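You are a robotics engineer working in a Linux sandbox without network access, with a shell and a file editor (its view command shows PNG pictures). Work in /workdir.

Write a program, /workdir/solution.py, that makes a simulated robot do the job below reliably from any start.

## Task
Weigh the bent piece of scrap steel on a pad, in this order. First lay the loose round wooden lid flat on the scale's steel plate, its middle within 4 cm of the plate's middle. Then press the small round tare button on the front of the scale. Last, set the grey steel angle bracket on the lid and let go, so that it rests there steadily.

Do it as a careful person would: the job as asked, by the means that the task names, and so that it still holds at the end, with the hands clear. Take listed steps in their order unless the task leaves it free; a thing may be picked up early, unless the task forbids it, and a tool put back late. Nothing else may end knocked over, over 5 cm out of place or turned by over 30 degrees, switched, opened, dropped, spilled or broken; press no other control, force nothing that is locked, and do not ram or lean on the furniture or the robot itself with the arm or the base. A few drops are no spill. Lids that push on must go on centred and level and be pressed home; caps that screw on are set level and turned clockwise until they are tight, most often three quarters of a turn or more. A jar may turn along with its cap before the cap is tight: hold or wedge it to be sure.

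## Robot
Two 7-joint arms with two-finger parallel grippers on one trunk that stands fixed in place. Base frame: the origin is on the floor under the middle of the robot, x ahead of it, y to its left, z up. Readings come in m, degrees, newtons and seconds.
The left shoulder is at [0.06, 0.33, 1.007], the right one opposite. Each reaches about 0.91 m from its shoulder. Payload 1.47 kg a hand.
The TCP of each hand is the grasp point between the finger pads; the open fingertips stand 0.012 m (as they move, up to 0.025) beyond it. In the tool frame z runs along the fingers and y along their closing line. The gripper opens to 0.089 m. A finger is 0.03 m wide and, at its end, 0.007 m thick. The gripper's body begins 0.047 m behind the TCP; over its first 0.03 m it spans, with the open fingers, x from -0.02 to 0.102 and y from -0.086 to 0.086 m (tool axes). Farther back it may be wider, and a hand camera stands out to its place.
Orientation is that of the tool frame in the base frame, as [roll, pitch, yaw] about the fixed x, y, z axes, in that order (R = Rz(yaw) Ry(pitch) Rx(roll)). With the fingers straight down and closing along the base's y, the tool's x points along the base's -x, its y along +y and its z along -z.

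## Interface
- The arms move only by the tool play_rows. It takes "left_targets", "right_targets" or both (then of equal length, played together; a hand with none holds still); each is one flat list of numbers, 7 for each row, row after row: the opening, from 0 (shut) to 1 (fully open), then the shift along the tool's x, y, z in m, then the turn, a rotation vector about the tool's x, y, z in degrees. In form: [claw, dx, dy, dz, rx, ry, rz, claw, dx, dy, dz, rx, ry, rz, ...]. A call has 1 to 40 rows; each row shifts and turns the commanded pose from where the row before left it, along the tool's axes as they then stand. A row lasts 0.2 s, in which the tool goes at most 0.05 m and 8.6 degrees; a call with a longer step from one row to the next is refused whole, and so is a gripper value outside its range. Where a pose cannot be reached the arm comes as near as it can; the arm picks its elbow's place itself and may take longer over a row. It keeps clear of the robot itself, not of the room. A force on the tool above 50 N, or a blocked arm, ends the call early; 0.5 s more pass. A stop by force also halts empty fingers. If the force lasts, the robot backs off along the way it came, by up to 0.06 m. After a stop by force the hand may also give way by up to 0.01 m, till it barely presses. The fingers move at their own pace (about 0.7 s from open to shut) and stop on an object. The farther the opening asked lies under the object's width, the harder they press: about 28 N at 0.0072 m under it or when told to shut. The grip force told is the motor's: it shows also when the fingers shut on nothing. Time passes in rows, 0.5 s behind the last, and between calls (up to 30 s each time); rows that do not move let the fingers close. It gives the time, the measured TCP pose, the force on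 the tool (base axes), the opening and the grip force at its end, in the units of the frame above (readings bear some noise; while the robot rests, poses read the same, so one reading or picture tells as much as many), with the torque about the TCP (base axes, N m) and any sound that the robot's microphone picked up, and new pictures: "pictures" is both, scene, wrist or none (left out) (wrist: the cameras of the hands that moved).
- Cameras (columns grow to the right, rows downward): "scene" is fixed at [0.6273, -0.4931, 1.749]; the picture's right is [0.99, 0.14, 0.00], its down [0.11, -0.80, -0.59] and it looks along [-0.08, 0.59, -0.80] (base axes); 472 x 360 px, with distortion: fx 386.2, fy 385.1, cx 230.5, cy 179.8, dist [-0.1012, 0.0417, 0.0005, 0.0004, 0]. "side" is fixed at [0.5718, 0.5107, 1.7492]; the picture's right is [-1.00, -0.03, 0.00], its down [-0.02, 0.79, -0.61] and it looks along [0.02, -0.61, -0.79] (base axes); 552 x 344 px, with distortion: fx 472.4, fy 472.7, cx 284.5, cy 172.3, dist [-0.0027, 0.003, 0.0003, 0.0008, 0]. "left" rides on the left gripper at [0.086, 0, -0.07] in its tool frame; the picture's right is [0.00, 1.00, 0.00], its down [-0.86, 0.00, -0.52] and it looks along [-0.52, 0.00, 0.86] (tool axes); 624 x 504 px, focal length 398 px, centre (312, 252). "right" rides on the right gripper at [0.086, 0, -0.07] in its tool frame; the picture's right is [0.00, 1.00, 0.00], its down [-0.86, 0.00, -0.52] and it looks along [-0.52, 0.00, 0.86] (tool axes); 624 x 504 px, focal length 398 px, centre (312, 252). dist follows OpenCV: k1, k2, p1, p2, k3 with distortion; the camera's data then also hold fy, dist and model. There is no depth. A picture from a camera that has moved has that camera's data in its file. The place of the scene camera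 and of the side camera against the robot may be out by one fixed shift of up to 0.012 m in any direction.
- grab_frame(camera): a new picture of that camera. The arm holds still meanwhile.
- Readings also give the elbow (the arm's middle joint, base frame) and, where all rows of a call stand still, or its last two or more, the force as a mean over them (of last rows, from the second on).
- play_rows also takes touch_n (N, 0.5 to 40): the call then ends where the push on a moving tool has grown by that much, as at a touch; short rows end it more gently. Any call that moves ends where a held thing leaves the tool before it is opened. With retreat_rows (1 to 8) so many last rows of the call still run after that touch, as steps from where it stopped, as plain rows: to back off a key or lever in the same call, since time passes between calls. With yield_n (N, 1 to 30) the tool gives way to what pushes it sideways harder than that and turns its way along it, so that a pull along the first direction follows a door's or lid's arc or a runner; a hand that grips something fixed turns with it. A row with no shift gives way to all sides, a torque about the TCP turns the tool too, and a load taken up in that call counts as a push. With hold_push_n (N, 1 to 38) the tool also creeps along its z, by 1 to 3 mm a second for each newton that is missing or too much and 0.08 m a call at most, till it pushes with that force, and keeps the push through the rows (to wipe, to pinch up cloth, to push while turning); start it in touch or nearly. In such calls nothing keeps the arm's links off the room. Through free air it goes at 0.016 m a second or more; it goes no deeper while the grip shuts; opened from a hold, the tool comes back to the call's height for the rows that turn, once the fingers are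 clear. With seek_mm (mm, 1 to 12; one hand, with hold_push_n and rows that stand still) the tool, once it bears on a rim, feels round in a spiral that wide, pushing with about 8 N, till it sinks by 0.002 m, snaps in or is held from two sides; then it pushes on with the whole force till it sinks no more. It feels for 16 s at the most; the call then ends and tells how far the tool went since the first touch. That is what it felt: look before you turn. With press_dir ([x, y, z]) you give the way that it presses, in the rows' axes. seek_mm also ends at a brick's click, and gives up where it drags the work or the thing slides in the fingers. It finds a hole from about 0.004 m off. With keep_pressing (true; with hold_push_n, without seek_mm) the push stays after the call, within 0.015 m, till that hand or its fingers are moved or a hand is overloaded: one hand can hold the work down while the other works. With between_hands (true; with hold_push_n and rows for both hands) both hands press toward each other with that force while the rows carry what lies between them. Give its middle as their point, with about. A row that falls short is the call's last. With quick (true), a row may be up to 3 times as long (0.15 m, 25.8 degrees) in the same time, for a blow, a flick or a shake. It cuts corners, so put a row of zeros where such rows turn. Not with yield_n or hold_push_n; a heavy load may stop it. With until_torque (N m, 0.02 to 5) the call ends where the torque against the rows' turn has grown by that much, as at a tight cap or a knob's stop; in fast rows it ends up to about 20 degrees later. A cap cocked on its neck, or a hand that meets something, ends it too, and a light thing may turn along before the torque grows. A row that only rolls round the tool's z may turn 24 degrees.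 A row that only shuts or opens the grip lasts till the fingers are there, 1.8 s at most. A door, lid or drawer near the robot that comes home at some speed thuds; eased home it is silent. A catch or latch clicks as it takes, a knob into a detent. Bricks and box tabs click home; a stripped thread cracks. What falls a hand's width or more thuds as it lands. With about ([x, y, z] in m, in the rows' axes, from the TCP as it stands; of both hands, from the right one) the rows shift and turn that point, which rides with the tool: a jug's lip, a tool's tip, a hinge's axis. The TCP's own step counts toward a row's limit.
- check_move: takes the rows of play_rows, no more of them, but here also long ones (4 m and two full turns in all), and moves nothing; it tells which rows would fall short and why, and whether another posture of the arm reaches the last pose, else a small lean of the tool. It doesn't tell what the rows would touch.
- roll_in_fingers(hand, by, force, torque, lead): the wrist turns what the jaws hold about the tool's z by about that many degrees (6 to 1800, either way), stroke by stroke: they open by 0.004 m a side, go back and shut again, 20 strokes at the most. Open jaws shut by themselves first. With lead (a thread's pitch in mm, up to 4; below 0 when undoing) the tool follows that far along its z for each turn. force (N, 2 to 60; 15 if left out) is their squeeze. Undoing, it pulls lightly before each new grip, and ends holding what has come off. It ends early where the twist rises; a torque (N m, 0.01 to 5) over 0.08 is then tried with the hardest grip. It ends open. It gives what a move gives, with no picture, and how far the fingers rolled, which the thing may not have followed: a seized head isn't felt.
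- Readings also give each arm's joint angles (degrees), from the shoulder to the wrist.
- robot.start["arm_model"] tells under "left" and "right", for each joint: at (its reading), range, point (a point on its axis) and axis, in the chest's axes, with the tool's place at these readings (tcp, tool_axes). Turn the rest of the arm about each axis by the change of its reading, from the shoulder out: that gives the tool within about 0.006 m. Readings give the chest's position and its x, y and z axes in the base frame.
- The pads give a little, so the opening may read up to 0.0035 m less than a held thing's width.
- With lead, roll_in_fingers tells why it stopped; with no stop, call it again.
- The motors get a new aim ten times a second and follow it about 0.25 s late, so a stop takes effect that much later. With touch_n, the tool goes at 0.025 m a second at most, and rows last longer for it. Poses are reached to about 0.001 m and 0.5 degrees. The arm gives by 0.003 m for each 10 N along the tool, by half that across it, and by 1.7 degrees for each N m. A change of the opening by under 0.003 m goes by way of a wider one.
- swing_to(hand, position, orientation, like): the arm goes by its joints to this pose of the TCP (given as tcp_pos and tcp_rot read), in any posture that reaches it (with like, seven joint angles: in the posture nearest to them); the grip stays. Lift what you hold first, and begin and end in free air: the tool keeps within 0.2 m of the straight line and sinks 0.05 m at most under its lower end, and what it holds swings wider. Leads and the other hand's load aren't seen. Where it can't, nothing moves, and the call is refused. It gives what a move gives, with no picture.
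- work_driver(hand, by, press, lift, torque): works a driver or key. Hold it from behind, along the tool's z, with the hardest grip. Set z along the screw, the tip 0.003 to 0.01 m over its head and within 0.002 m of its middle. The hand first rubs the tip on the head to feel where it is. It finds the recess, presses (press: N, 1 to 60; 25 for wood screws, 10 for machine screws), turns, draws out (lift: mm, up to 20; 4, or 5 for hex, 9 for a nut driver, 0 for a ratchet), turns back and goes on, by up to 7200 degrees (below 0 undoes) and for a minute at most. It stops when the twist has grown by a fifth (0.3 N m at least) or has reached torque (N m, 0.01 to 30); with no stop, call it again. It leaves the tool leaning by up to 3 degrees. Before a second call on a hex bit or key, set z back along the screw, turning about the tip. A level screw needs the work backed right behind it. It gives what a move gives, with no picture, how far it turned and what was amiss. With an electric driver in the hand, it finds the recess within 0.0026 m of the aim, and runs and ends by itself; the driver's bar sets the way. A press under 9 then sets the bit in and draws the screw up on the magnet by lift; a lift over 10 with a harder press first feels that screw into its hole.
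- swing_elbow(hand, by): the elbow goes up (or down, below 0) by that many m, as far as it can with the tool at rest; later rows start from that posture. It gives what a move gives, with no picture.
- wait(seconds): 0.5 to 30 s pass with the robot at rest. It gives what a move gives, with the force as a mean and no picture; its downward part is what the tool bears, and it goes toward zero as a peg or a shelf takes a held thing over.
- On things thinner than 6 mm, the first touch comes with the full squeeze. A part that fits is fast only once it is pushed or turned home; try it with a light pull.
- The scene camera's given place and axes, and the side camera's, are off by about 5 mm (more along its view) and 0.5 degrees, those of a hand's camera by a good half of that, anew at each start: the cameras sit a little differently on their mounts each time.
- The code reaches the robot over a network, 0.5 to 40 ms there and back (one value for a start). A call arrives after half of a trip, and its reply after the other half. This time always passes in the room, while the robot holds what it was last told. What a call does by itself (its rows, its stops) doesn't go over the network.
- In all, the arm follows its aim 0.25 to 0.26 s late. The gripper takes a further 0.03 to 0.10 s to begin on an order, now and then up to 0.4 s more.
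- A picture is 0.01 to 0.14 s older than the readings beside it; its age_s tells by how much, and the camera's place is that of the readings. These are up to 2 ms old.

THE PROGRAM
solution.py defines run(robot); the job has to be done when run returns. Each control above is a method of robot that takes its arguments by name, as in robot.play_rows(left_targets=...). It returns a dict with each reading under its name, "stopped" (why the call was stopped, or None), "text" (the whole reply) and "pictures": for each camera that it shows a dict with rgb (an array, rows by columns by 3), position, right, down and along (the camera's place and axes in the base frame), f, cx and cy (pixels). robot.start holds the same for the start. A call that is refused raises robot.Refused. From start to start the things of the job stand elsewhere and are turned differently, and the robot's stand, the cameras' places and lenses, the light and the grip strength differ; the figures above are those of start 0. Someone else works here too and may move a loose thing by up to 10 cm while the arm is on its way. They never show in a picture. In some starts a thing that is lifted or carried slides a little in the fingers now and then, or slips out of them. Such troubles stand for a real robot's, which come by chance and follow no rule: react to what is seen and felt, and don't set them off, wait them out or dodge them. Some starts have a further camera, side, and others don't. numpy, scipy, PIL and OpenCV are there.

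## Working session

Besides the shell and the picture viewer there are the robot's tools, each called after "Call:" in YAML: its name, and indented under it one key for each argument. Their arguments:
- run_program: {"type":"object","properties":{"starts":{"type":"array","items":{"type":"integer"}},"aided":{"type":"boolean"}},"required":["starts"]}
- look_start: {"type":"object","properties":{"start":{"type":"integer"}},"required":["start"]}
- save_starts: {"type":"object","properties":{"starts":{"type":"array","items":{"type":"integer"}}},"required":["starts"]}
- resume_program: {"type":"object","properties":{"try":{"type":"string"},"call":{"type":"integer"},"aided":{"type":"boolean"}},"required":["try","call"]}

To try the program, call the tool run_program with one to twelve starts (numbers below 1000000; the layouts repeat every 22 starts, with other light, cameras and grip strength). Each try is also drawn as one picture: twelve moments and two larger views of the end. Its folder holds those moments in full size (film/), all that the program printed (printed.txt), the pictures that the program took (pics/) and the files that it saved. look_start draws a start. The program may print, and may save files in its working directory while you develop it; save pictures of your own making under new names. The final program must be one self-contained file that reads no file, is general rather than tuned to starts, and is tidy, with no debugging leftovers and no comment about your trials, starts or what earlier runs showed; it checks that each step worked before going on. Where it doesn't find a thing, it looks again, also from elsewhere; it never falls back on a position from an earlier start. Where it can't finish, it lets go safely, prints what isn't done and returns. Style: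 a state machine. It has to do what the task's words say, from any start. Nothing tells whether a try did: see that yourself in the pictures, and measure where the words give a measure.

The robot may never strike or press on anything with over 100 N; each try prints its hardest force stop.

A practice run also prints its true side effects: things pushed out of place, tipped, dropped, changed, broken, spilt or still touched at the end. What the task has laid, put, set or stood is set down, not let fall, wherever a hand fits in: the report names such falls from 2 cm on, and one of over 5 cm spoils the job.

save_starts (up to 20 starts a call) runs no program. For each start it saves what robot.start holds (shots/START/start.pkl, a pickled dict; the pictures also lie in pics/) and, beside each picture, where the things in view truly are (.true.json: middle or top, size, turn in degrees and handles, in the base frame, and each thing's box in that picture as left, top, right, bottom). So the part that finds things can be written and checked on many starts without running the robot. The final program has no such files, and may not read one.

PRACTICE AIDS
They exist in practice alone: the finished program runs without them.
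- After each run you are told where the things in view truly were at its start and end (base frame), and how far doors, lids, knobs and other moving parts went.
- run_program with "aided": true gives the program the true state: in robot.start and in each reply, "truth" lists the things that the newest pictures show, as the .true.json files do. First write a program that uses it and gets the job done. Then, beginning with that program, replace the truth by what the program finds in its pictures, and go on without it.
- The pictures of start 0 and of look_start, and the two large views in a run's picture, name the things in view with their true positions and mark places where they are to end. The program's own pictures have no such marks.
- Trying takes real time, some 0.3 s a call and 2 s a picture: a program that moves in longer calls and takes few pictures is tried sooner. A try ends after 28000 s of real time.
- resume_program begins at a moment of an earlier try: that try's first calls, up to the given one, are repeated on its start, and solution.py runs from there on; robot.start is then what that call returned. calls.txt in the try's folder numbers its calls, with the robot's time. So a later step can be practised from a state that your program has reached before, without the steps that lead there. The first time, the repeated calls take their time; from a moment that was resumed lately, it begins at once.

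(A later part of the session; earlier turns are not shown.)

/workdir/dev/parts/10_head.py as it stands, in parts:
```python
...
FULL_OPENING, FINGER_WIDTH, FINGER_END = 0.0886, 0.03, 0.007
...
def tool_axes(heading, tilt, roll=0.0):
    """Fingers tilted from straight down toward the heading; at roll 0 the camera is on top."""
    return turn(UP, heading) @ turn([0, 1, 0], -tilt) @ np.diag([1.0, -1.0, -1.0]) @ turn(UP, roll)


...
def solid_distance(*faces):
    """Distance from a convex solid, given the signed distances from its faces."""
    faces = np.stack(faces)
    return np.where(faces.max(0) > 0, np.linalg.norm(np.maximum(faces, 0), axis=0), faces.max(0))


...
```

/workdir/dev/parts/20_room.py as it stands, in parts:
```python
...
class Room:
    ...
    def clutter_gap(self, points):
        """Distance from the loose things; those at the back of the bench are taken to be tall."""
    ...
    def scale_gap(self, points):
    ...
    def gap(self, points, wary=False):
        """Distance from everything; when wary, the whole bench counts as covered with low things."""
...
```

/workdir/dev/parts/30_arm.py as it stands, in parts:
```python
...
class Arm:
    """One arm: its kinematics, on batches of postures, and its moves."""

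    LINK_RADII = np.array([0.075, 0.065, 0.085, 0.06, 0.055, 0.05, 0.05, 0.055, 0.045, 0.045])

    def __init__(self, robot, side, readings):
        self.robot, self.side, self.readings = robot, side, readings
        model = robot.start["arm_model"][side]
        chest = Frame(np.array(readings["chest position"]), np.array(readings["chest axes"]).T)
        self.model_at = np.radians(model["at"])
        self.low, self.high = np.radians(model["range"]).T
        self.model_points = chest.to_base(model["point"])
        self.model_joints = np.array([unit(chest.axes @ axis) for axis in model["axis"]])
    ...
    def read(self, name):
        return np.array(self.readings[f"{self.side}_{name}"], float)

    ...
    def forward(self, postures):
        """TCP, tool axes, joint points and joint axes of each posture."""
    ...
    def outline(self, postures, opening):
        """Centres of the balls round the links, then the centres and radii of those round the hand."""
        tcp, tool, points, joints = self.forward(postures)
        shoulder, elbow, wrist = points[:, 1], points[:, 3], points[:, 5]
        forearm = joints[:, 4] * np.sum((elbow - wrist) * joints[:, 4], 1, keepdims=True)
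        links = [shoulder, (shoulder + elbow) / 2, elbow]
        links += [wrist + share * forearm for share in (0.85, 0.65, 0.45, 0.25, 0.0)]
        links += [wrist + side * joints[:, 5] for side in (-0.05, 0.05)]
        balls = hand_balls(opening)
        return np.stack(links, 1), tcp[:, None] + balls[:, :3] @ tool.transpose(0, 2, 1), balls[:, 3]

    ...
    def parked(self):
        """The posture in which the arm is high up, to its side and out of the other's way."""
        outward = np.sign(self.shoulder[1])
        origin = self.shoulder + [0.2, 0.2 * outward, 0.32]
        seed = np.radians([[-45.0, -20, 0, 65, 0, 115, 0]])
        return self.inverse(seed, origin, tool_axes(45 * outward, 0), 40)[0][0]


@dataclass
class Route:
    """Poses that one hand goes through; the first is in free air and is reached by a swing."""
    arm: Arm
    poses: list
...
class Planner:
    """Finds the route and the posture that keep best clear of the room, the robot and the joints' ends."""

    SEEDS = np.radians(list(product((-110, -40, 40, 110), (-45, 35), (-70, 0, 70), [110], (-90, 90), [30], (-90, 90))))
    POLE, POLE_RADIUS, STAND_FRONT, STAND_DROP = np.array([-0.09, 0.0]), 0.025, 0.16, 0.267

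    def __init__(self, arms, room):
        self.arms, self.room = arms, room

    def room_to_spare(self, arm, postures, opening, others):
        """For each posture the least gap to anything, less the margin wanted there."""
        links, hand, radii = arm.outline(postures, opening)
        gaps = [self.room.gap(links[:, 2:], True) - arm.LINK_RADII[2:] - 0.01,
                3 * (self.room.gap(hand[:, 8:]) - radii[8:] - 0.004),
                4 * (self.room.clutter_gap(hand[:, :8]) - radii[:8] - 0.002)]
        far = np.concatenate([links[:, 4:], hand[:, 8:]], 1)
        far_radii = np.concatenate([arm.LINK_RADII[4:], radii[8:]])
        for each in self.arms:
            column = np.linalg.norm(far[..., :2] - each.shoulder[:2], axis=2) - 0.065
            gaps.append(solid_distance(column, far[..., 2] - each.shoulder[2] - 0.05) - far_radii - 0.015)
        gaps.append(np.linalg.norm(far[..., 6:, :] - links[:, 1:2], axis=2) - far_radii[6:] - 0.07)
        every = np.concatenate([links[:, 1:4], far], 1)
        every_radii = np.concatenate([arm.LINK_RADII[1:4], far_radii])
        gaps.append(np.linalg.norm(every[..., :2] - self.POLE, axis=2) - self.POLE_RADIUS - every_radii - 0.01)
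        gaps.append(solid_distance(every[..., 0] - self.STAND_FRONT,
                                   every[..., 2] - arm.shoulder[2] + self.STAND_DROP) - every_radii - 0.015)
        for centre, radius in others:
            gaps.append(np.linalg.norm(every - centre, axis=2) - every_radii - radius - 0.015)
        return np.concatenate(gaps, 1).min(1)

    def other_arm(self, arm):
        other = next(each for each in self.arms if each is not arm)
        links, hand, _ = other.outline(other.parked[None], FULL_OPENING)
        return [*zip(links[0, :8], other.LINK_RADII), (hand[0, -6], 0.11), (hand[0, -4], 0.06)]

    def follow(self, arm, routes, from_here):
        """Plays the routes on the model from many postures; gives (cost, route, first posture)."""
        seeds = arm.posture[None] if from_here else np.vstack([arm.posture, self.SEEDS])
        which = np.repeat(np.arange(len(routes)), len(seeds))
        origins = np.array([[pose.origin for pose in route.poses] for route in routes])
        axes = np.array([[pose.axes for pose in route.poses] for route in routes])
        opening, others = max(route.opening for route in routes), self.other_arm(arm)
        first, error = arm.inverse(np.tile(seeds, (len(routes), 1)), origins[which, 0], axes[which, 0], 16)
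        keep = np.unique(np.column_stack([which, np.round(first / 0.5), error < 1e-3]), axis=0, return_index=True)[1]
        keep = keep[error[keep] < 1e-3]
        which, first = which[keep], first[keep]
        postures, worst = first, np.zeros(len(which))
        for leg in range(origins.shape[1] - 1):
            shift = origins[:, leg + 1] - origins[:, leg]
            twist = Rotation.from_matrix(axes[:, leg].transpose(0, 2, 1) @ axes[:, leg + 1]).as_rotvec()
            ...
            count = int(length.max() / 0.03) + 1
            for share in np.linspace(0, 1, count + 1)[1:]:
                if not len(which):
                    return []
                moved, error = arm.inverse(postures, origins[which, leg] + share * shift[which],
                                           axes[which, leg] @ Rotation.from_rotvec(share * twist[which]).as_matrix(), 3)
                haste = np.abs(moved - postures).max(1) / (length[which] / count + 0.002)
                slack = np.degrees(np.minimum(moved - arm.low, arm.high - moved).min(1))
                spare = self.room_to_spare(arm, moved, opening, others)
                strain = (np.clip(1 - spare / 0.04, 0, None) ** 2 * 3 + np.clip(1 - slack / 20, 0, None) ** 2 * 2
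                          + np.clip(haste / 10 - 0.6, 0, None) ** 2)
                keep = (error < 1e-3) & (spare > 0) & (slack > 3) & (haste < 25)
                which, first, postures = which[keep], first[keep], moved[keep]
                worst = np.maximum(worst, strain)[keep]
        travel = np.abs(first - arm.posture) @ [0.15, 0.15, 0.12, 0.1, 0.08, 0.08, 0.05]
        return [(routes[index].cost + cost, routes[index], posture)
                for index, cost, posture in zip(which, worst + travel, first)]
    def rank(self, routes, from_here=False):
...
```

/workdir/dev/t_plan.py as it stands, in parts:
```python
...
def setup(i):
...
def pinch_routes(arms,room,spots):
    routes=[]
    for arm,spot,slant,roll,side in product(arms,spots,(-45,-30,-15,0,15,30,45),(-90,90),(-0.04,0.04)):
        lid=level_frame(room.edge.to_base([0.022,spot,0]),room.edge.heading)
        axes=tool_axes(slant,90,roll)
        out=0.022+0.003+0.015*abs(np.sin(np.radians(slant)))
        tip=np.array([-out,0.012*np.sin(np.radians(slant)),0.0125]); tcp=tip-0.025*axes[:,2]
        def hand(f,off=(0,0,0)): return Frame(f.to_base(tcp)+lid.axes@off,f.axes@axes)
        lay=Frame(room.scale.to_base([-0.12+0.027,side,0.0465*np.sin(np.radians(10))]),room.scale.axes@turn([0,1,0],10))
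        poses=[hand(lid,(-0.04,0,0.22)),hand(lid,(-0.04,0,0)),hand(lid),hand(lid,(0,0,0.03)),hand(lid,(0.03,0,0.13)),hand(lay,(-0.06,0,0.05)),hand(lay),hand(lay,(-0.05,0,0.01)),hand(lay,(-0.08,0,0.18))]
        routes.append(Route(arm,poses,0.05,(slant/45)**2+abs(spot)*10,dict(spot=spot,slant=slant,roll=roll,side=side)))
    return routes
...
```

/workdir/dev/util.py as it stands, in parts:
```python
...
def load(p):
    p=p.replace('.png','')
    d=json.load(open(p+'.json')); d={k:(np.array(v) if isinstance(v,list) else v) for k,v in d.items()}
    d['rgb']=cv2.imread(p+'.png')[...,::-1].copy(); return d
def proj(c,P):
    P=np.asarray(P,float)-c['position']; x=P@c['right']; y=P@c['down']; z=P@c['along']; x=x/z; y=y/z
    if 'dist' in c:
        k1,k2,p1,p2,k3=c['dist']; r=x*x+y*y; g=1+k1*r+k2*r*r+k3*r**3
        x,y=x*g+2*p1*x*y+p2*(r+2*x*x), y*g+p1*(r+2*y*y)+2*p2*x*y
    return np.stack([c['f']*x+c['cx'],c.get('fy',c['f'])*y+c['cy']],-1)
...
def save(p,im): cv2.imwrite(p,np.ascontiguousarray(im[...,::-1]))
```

Call:
resume_program:
  try: "007_start7"
  call: 15

```text
start 7: the program ran to its end; ended at 36 s after 9 calls; force stops 0; side effects: none; picture: runs/008_start7/film.png
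truly, at the start (base frame, m): lid middle [0.31, -0.1, 0.913], turned 90.0 degrees; sample scale pan top [0.63, 0.12, 1.005], turned -90.0 degrees; sample scale tare button middle [0.466, 0.06, 0.964], slid to -0.0 (shut 0.0, open 0.002); steel angle bracket middle [0.255, 0.166, 0.922], turned -162.0 degrees; sponge middle [0.29, 0.05, 0.916]; batch ticket middle [0.3, -0.25, 0.9], turned -94.0 degrees; rubber stamp middle [0.53, -0.17, 0.939], turned -90.0 degrees; spray bottle trigger middle [0.73, -0.113, 1.125], turned to -0.0 degrees (shut 0.0, open 20.0)
truly, at the end (base frame, m): lid middle [0.204, -0.1, 0.913], turned 90.0 degrees; sample scale pan top [0.63, 0.12, 1.005], turned -90.0 degrees; sample scale tare button middle [0.466, 0.06, 0.964], slid to -0.0 (shut 0.0, open 0.002); steel angle bracket middle [0.255, 0.166, 0.922], turned -162.0 degrees; batch ticket middle [0.3, -0.25, 0.9], turned -94.0 degrees; sponge middle [0.29, 0.05, 0.916]; left sample bench drawer middle [0.378, -0.121, 0.778], slid to 0.0 (shut 0.0, open 0.415); rubber stamp middle [0.53, -0.17, 0.939], turned -90.0 degrees; ink pad middle [0.51, -0.31, 0.908], turned -90.0 degrees
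truly, parts that move: sample scale tare button slides from 0 (shut) to 2 (open) mm: -0 at the start, -0 to -0 on the way, -0 at the end; spray bottle trigger turns from 0 (shut) to 20 (open) degrees: -0 at the start, -0 to -0 on the way, -0 at the end; left sample bench drawer slides from 0 (shut) to 415 (open) mm: 0 at the start, 0 to 0 on the way, 0 at the end
t: 27.0
left_tcp_pos: [0.2587, 0.5285, 1.3291]
left_tcp_rot: [179.8, -0.3, 44.9]
left_wrist_force: [-1.0, -0.8, 2.5]
left_wrist_torque: [0.07, -0.1, 0.01]
left_opening: 0.0889
left_grasp_force: 0.1
left_joint angles: [-43.8, -13.8, -0.9, 65.9, 0.0, 127.6, 0.2]
left_elbow: [0.0457, 0.3153, 1.3012]
right_tcp_pos: [0.1623, -0.1358, 1.0689]
right_tcp_rot: [-124.3, -0.4, -122.6]
right_wrist_force: [0.5, 0.6, -0.4]
right_wrist_torque: [-0.04, -0.02, -0.03]
right_opening: 0.0559
right_grasp_force: 0.0
right_joint angles: [51.1, -42.9, 42.0, 140.3, -23.6, 98.1, -157.6]
right_elbow: [-0.0774, -0.4436, 1.2474]
chest position: [-0.0004, -0.0003, 1.007]
chest axes: [[1.0, 0.0, 0.0003], [0.0, 1.0, 0.0002], [-0.0003, -0.0002, 1.0]]
stops so far: 1
stopped (right hand): the arm was blocked (arm near the robot's body); the commanded pose is now the measured one
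```

```bash
cd /workdir/dev; ls ../runs/008_start7; cat > t3.py <<'E'
from t_plan import *
arms,room,th=setup(7); L,R=arms
out=pickle.load(open('../runs/008_start7/self.pkl','rb'))
ims=[]
for c,qr,ql in out:
    im=c['rgb'].copy()
    links,hand,rad=R.outline(qr[None],0.056)
    for p,r in list(zip(links[0],R.LINK_RADII))+list(zip(hand[0],rad)):
        d=(p-c['position'])@c['along']
        if d>0.05:
            u=proj(c,p); cv2.circle(im,(int(u[0]),int(u[1])),int(r/d*c['f']),(255,0,0),1)
    for z in np.arange(0.74,1.8,0.05):
        for a in np.arange(0,6.28,0.3):
            p=np.array([-0.09+0.025*np.cos(a),0.025*np.sin(a),z])
            if (p-c['position'])@c['along']>0.05:
                u=proj(c,p); cv2.circle(im,(int(u[0]),int(u[1])),1,(0,255,0),-1)
    ims.append(im)
print(R.forward(qr[None])[2][0])
save('m.png',np.vstack([np.hstack(ims[:2]),np.hstack(ims[2:])]))
E
python3 t3.py
```

```text
calls.txt
film
film.png
pics
printed.txt
self.pkl
solution.py
[[ 0.0599 -0.33    1.007 ]
 [ 0.0599 -0.33    1.007 ]
 [-0.0656 -0.4851  1.2217]
 [-0.0749 -0.4407  1.2482]
 [-0.0322 -0.0925  1.2325]
 [-0.0322 -0.0925  1.2325]
 [ 0.059  -0.0683  1.1532]]
```

View /workdir/dev/m.png

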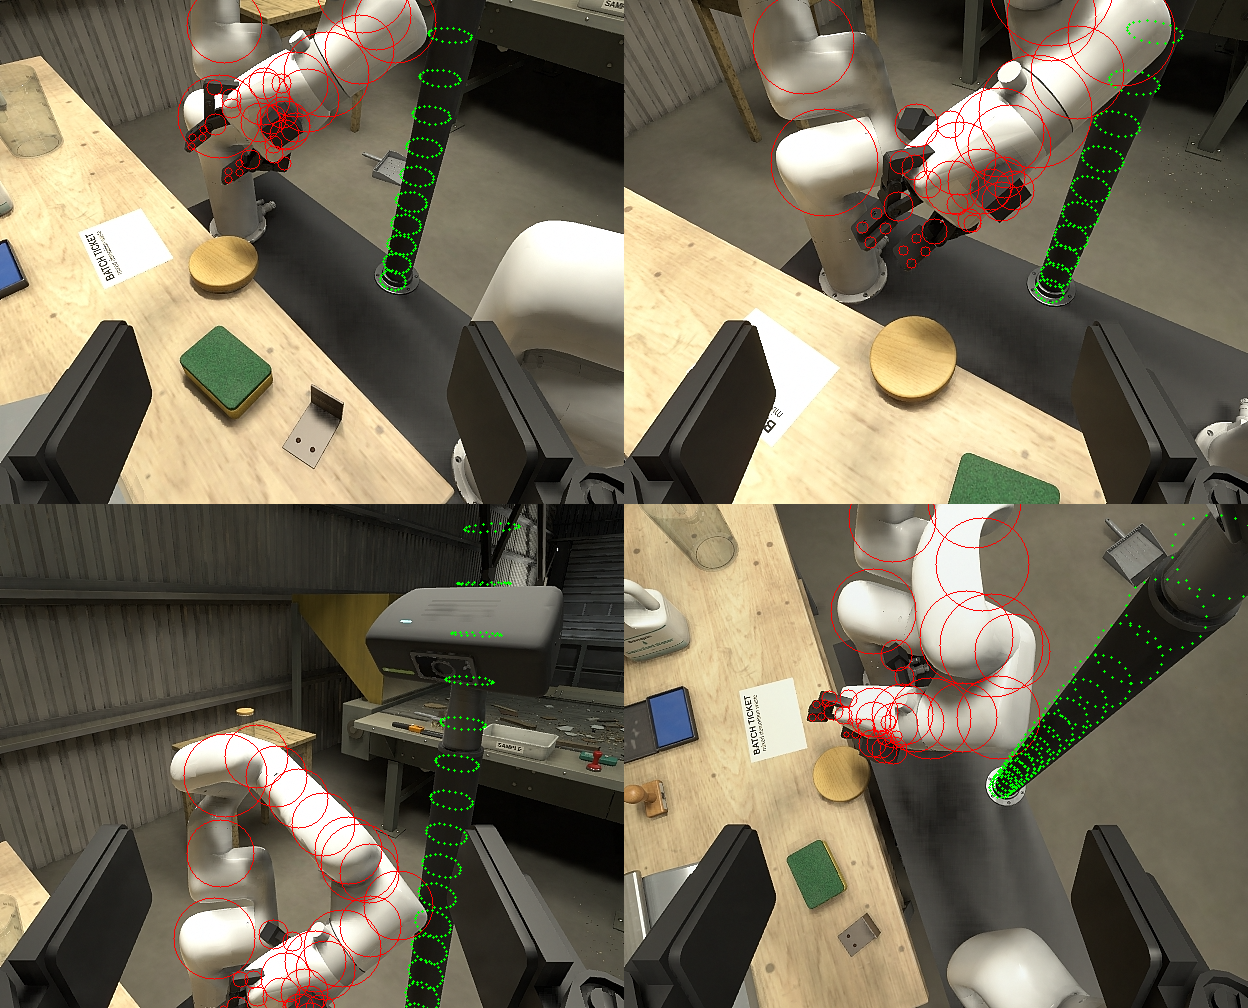

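```bash
cd /workdir/dev; python3 - <<'E'
s=open('parts/30_arm.py').read()
s=s.replace('''    LINK_RADII = np.array([0.075, 0.065, 0.085, 0.06, 0.055, 0.05, 0.05, 0.055, 0.045, 0.045])
''','''    LINK_RADII = np.array([0.085, 0.075, 0.065, 0.065, 0.06, 0.055, 0.05, 0.05, 0.055, 0.045, 0.045])
''')
s=s.replace('''        links = [shoulder, (shoulder + elbow) / 2, elbow]
''','''        links = [shoulder, (shoulder + elbow) / 2] + [elbow + side * joints[:, 3] for side in (-0.05, 0.05)]
''')
a=s.index('    def room_to_spare'); b=s.index('    def follow')
s=s[:a]+'''    def room_to_spare(self, arm, postures, opening):
        """For each posture the least gap to anything, less the margin wanted there.

        Gaps round the hand count several times over, as its outline is known more closely.
        """
        links, hand, hand_radii = arm.outline(postures, opening)
        balls = np.concatenate([links[:, 1:], hand[:, 8:]], 1)
        radii = np.concatenate([arm.LINK_RADII[1:], hand_radii[8:]])
        far, far_radii = balls[:, 4:], radii[4:]
        gaps = [np.linalg.norm(balls[..., :2] - self.POLE, axis=2) - self.POLE_RADIUS - radii - 0.015,
                np.linalg.norm(balls - self.HEAD, axis=2) - self.HEAD_RADIUS - radii,
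                solid_distance(balls[..., 0] - self.STAND_FRONT, balls[..., 2] - self.STAND_TOP) - radii - 0.015,
                np.linalg.norm(hand[:, 8:] - links[:, 1:2], axis=2) - hand_radii[8:] - arm.LINK_RADII[1] - 0.005]
        for each in self.arms:
            column = np.linalg.norm(far[..., :2] - each.shoulder[:2], axis=2) - 0.065
            gaps.append(solid_distance(column, far[..., 2] - each.shoulder[2] - 0.05) - far_radii - 0.02)
            if each is not arm:
                gaps += [np.linalg.norm(balls - centre, axis=2) - radii - radius - 0.015
                         for centre, radius in each.parked_balls]
        if self.room.edge is not None:
            gaps += [self.room.gap(links[:, 2:], wary=True) - arm.LINK_RADII[2:] - 0.01,
                     3 * (self.room.gap(hand[:, 8:]) - hand_radii[8:] - 0.004),
                     4 * (self.room.clutter_gap(hand[:, :8]) - hand_radii[:8] - 0.002)]
        return np.concatenate(gaps, 1).min(1)

    def swing_path(self, arm, goal):
        """Postures to swing through to the goal, with the fingers well above the work; or None."""
        start = arm.posture
        ends = np.array([start, goal])
        lowest = arm.forward(ends)[0][:, 2].min()
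        if self.room.edge is not None:
            lowest = min(lowest, self.room.top + 0.2)
        wanted = min(0.01, self.room_to_spare(arm, ends, FULL_OPENING).min() - 0.002)
        random = np.random.default_rng(0)
        for spread in (0.0, 0.25, 0.5, 0.9):
            stops = (start + goal) / 2 + spread * random.normal(size=(200 if spread else 1, 7))
            stops = np.clip(stops, arm.low + 0.1, arm.high - 0.1)
            postures = np.concatenate([np.linspace(start, stops, 20), np.linspace(stops, goal, 20)]).reshape(-1, 7)
            tcp = arm.forward(postures)[0]
            free = (self.room_to_spare(arm, postures, FULL_OPENING) > wanted) & (tcp[:, 2] > lowest - 0.02)
            if self.room.scale is not None:
                free &= self.room.scale_gap(tcp) > 0.07
            free = free.reshape(40, -1).all(0)
            if free.any():
                length = np.linalg.norm(np.diff(tcp.reshape(40, -1, 3), axis=0), axis=2).sum(0)
                return [stops[free][length[free].argmin()], goal] if spread else [goal]
        return None

'''+s[b:]
s=s.replace('''    POLE, POLE_RADIUS, STAND_FRONT, STAND_DROP = np.array([-0.09, 0.0]), 0.025, 0.16, 0.267
''','''    POLE, POLE_RADIUS = np.array([-0.09, 0.0]), 0.025
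    HEAD, HEAD_RADIUS = np.array([-0.08, 0.0, 1.54]), 0.12
    STAND_FRONT, STAND_TOP = 0.16, 0.74
''')
s=s.replace("opening, others = max(route.opening for route in routes), self.other_arm(arm)","opening = max(route.opening for route in routes)")
s=s.replace("self.room_to_spare(arm, moved, opening, others)","self.room_to_spare(arm, moved, opening)")
s=s.replace('''tool_axes(45 * outward, 0), 40)[0][0]
''','''tool_axes(45 * outward, 0), 40)[0][0]

    @cached_property
    def parked_balls(self):
        links, hand, _ = self.outline(self.parked[None], FULL_OPENING)
        return [*zip(links[0, :9], self.LINK_RADII), (hand[0, -6], 0.11), (hand[0, -4], 0.06)]
''')
open('parts/30_arm.py','w').write(s)
E
sed -i 's/(-45,-30,-15,0,15,30,45)/(-60,-50,-40,-25,-10,0,10,25,40,50,60)/; s/,(-0.04,0.04)):/,(0.03,)):/; s/+abs(spot)\*10//' t_plan.py
cat > t2.py <<'E'
from t_plan import *
for i in (7,1):
  arms,room,th=setup(i); pl=Planner(arms,room)
  for spot in (-0.12,-0.08,-0.04,0,0.04,0.1,0.15,0.2,0.25):
    t=time.time(); rk=pl.rank(pinch_routes(arms,room,[spot])); seen=set()
    for c,r,q in rk:
        k=(r.arm.side)
        if k in seen: continue
        seen.add(k); w=pl.swing_path(r.arm,q); print(i,'%.1fs  %.2f'%(time.time()-t,c),r.arm.side,r.notes,np.degrees(q).round(), w and len(w))
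E
python3 t2.py
```

```text
7 18.6s  3.07 right {'spot': -0.08, 'slant': 0, 'roll': -90, 'side': 0.03} [ -7.  35. 163. 150. -46. 150.  59.] 2
7 19.3s  5.46 left {'spot': -0.08, 'slant': -60, 'roll': 90, 'side': 0.03} [  -8.   62.  120.  152. -142.   87.   11.] 2
7 1.4s  1.59 right {'spot': -0.04, 'slant': 0, 'roll': -90, 'side': 0.03} [113. -34.  27. 151. -53. 122.  35.] 2
7 2.1s  5.49 left {'spot': -0.04, 'slant': -60, 'roll': 90, 'side': 0.03} [ -11.   70.  125.  159. -141.   92.    7.] 2
7 11.1s  1.85 right {'spot': 0, 'slant': 10, 'roll': -90, 'side': 0.03} [ -6.  36. 157. 151. -65. 142.  46.] 2
7 5.1s  2.75 right {'spot': 0.04, 'slant': 10, 'roll': -90, 'side': 0.03} [ 71. -52.  52. 152. -51.  84.  19.] 2
7 6.3s  4.18 left {'spot': 0.1, 'slant': 40, 'roll': -90, 'side': 0.03} [  65.   33.   60.   92.  -58.  160. -117.] 2
7 1.9s  3.83 right {'spot': 0.15, 'slant': 40, 'roll': -90, 'side': 0.03} [ 97. -43.  18. 159. -88.  67.  29.] 2
7 1.9s  3.84 left {'spot': 0.15, 'slant': 50, 'roll': -90, 'side': 0.03} [  62.   26.   56.   97.  -42.  158. -108.] 1
7 1.1s  3.88 left {'spot': 0.2, 'slant': 60, 'roll': -90, 'side': 0.03} [ 46.  25.  66. 102. -27. 159. -93.] 1
7 10.5s  4.09 right {'spot': 0.2, 'slant': 50, 'roll': -90, 'side': 0.03} [  -5.   67.  131.  161. -131.  110.   11.] 2
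7 5.9s  2.79 left {'spot': 0.25, 'slant': 10, 'roll': 90, 'side': 0.03} [ 75. -44.  53. 148. -44. 111.  24.] 2
7 6.5s  5.28 right {'spot': 0.25, 'slant': 60, 'roll': -90, 'side': 0.03} [ -11.   68.  124.  157. -141.   91.    8.] 2
1 0.9s  5.19 right {'spot': -0.12, 'slant': 60, 'roll': -90, 'side': 0.03} [-69. -30. -12. 150.  56. 128. 140.] 1
1 1.0s  2.90 right {'spot': -0.04, 'slant': -40, 'roll': -90, 'side': 0.03} [-34.  57. 148. 156. -57. 166.  61.] 1
1 4.6s  3.67 left {'spot': -0.04, 'slant': -40, 'roll': -90, 'side': 0.03} [   8.   47.   94.  121. -141.   85. -162.] 2
1 0.9s  2.12 right {'spot': 0, 'slant': -40, 'roll': -90, 'side': 0.03} [ 81. -39.  14. 156. -61. 122.  34.] 1
1 0.9s  2.89 left {'spot': 0, 'slant': -25, 'roll': -90, 'side': 0.03} [  32.   12.   63.  117. -110.   78. -147.] 1
1 0.8s  1.68 left {'spot': 0.04, 'slant': -25, 'roll': -90, 'side': 0.03} [  18.   -4.   70.  125. -103.   66. -143.] 1
1 3.5s  1.91 right {'spot': 0.04, 'slant': -25, 'roll': -90, 'side': 0.03} [-31.  51. 150. 156. -71. 154.  46.] 2
1 0.8s  0.98 left {'spot': 0.1, 'slant': 0, 'roll': 90, 'side': 0.03} [ 67.   8.  31. 115. -89.  99.  33.] 1
1 0.8s  1.05 right {'spot': 0.1, 'slant': -25, 'roll': -90, 'side': 0.03} [ 32. -57.  54. 154. -48.  79.  16.] 1
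1 0.8s  1.10 right {'spot': 0.15, 'slant': -10, 'roll': -90, 'side': 0.03} [ 81. -35.  18. 154. -73.  99.  30.] 1
1 0.8s  1.36 left {'spot': 0.15, 'slant': 10, 'roll': 90, 'side': 0.03} [ 68.   7.  31. 116. -83. 108.  34.] 1
1 1.0s  1.32 right {'spot': 0.2, 'slant': 0, 'roll': -90, 'side': 0.03} [ 97. -33.   4. 154. -83.  98.  31.] 1
1 4.6s  1.45 left {'spot': 0.2, 'slant': -25, 'roll': 90, 'side': 0.03} [ -17.   70.  127.  160. -134.  122.    9.] 2
1 2.7s  1.46 right {'spot': 0.25, 'slant': 10, 'roll': -90, 'side': 0.03} [  -8.   64.  127.  156. -123.  142.   17.] 2
1 3.1s  1.46 left {'spot': 0.25, 'slant': -10, 'roll': 90, 'side': 0.03} [  -8.   65.  127.  156. -123.  142.   17.] 2
```

```bash
cd /workdir; ls; ls dev dev/parts runs; cat dev/parts/10_head.py dev/parts/20_room.py
```

```text
dev
pics
runs
shots
solution.py
start0
dev:
c_br.png
c_lid.png
e1.py
e2.py
e3.py
e4.py
e5.py
kin.py
lib0.py
m.png
m_scene.png
m_side.png
mont.py
parts
summ.py
t2.py
t3.py
t_plan.py
util.py

dev/parts:
10_head.py
20_room.py
30_arm.py

runs:
003_start0
004_start0
005_start0
006_start0
007_start0
007_start1
007_start3
007_start7
008_start7
"""Weigh the steel bracket on the wooden lid: lid on the plate, tare, bracket on the lid.

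The lid is wider than the jaws open. It is therefore slid until it overhangs the bench's edge,
pinched there by its two faces, laid on the plate's front edge and slid to the plate's middle.
"""
from dataclasses import dataclass, field
from functools import cached_property
from itertools import product

import cv2
import numpy as np
from scipy import ndimage, optimize
from scipy.spatial.transform import Rotation

UP = np.array([0.0, 0.0, 1.0])

# Sizes of the things (m). The scale's frame has its origin in the middle of the plate's top,
# x from its front to its back, y to the left and z up.
LID_RADIUS, LID_HEIGHT, LID_RIM = 0.05, 0.025, 0.014
PLATE_DEPTH, PLATE_WIDTH, PLATE_HEIGHT = 0.24, 0.32, 0.105
PANEL_FRONT, PANEL_WIDTH = -0.202, 0.296
PANEL_SLOPE = 30.7
PANEL_NORMAL = np.array([-np.sin(np.radians(PANEL_SLOPE)), 0.0, np.cos(np.radians(PANEL_SLOPE))])
BUTTON = np.array([-0.165, -0.06, -0.0395])
BUTTON_RADIUS = 0.008
LONG_LEG, SHORT_LEG, BRACKET_WIDTH, SHEET = 0.06, 0.045, 0.04, 0.002

# The gripper (m).
FULL_OPENING, FINGER_WIDTH, FINGER_END = 0.0886, 0.03, 0.007


class Setback(Exception):
    """A step did not go as intended; the state machine looks again and retries."""


# ------------------------------------------------------------------------------------ geometry

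def unit(v):
    return v / np.linalg.norm(v)


def flat(v):
    return np.array([v[0], v[1], 0.0])


def at_height(p, z):
    return np.array([p[0], p[1], z])


def direction(heading):
    return np.array([np.cos(np.radians(heading)), np.sin(np.radians(heading)), 0.0])


def heading_of(v):
    return float(np.degrees(np.arctan2(v[1], v[0])))


def wrap(angle):
    return (angle + 180.0) % 360.0 - 180.0


def turn(axis, angle):
    return Rotation.from_rotvec(np.radians(angle) * np.asarray(axis, float)).as_matrix()


def angle_between(first, second):
    return float(np.degrees(Rotation.from_matrix(first.T @ second).magnitude()))


def tool_axes(heading, tilt, roll=0.0):
    """Fingers tilted from straight down toward the heading; at roll 0 the camera is on top."""
    return turn(UP, heading) @ turn([0, 1, 0], -tilt) @ np.diag([1.0, -1.0, -1.0]) @ turn(UP, roll)


def tip_reach(opening):
    """How far the fingertips stand beyond the TCP."""
    return float(np.interp(opening, [0, 0.025, 0.045, 0.065, FULL_OPENING],
                           [0.0235, 0.025, 0.024, 0.020, 0.012]))


def tip_drop(axes, opening):
    """How far the lowest corner of the fingertips lies under the TCP."""
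    return (-tip_reach(opening) * axes[2, 2] + FINGER_WIDTH / 2 * abs(axes[2, 0])
            + (opening / 2 + FINGER_END) * abs(axes[2, 1]))


def solid_distance(*faces):
    """Distance from a convex solid, given the signed distances from its faces."""
    faces = np.stack(faces)
    return np.where(faces.max(0) > 0, np.linalg.norm(np.maximum(faces, 0), axis=0), faces.max(0))


@dataclass
class Frame:
    origin: np.ndarray
    axes: np.ndarray

    def to_base(self, points):
        return np.asarray(points) @ self.axes.T + self.origin

    def to_local(self, points):
        return (np.asarray(points) - self.origin) @ self.axes

    @property
    def heading(self):
        return heading_of(self.axes[:, 0])


def level_frame(origin, heading):
    return Frame(np.asarray(origin, float), turn(UP, heading))


# ------------------------------------------------------------------------------------ the room

class Room:
    """What has been seen of the bench, the scale and the other things on the bench."""

    LOW_THINGS, TALL_THINGS, CLEAR_DEPTH = 0.035, 0.28, 0.26

    def __init__(self):
        self.edge = None      # frame on the bench's front edge, x pointing into the bench
        self.scale = None
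        self.clutter = None   # map of the distance from the things that are not to be touched
        self.posts = []       # (foot, radius, height) of the lid or the bracket, where they are in the way

    @property
    def top(self):
        return self.edge.origin[2]

    def clutter_gap(self, points):
        """Distance from the loose things; those at the back of the bench are taken to be tall."""
        gap = np.full(points.shape[:-1], 1.0)
        if self.clutter is not None:
            deep = self.edge.to_local(points)[..., 0] > self.CLEAR_DEPTH
            height = np.where(deep, self.TALL_THINGS, self.LOW_THINGS)
            gap = solid_distance(self.clutter.sample(points), points[..., 2] - self.top - height)
        for foot, radius, height in self.posts:
            aside = np.linalg.norm(points[..., :2] - foot[:2], axis=-1) - radius
            gap = np.minimum(gap, solid_distance(aside, points[..., 2] - foot[2] - height))
        return gap

    def scale_gap(self, points):
        local = self.scale.to_local(points)
        x, y, z = np.moveaxis(local, -1, 0)
        plate = solid_distance(abs(x) - PLATE_DEPTH / 2, abs(y) - PLATE_WIDTH / 2, z)
        panel = solid_distance(PANEL_FRONT - x, x, abs(y) - PANEL_WIDTH / 2, z, (local - BUTTON) @ PANEL_NORMAL + 0.003)
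        button = np.linalg.norm(local - BUTTON, axis=-1) - BUTTON_RADIUS - 0.004
        display = solid_distance(0.1 - x, abs(y) - 0.11, z - 0.33)
        return np.minimum.reduce([plate, panel, button, display])

    def gap(self, points, wary=False):
        """Distance from everything; when wary, the whole bench counts as covered with low things."""
        x, _, z = np.moveaxis(self.edge.to_local(points), -1, 0)
        gaps = [solid_distance(-x, z), self.clutter_gap(points)]
        if wary:
            gaps.append(solid_distance(0.02 - x, z - self.LOW_THINGS))
        if self.scale is not None:
            back = self.edge.to_local(self.scale.to_base([0.18, 0, 0]))[0]
            gaps += [self.scale_gap(points), back - x]
        return np.minimum.reduce(gaps)
```

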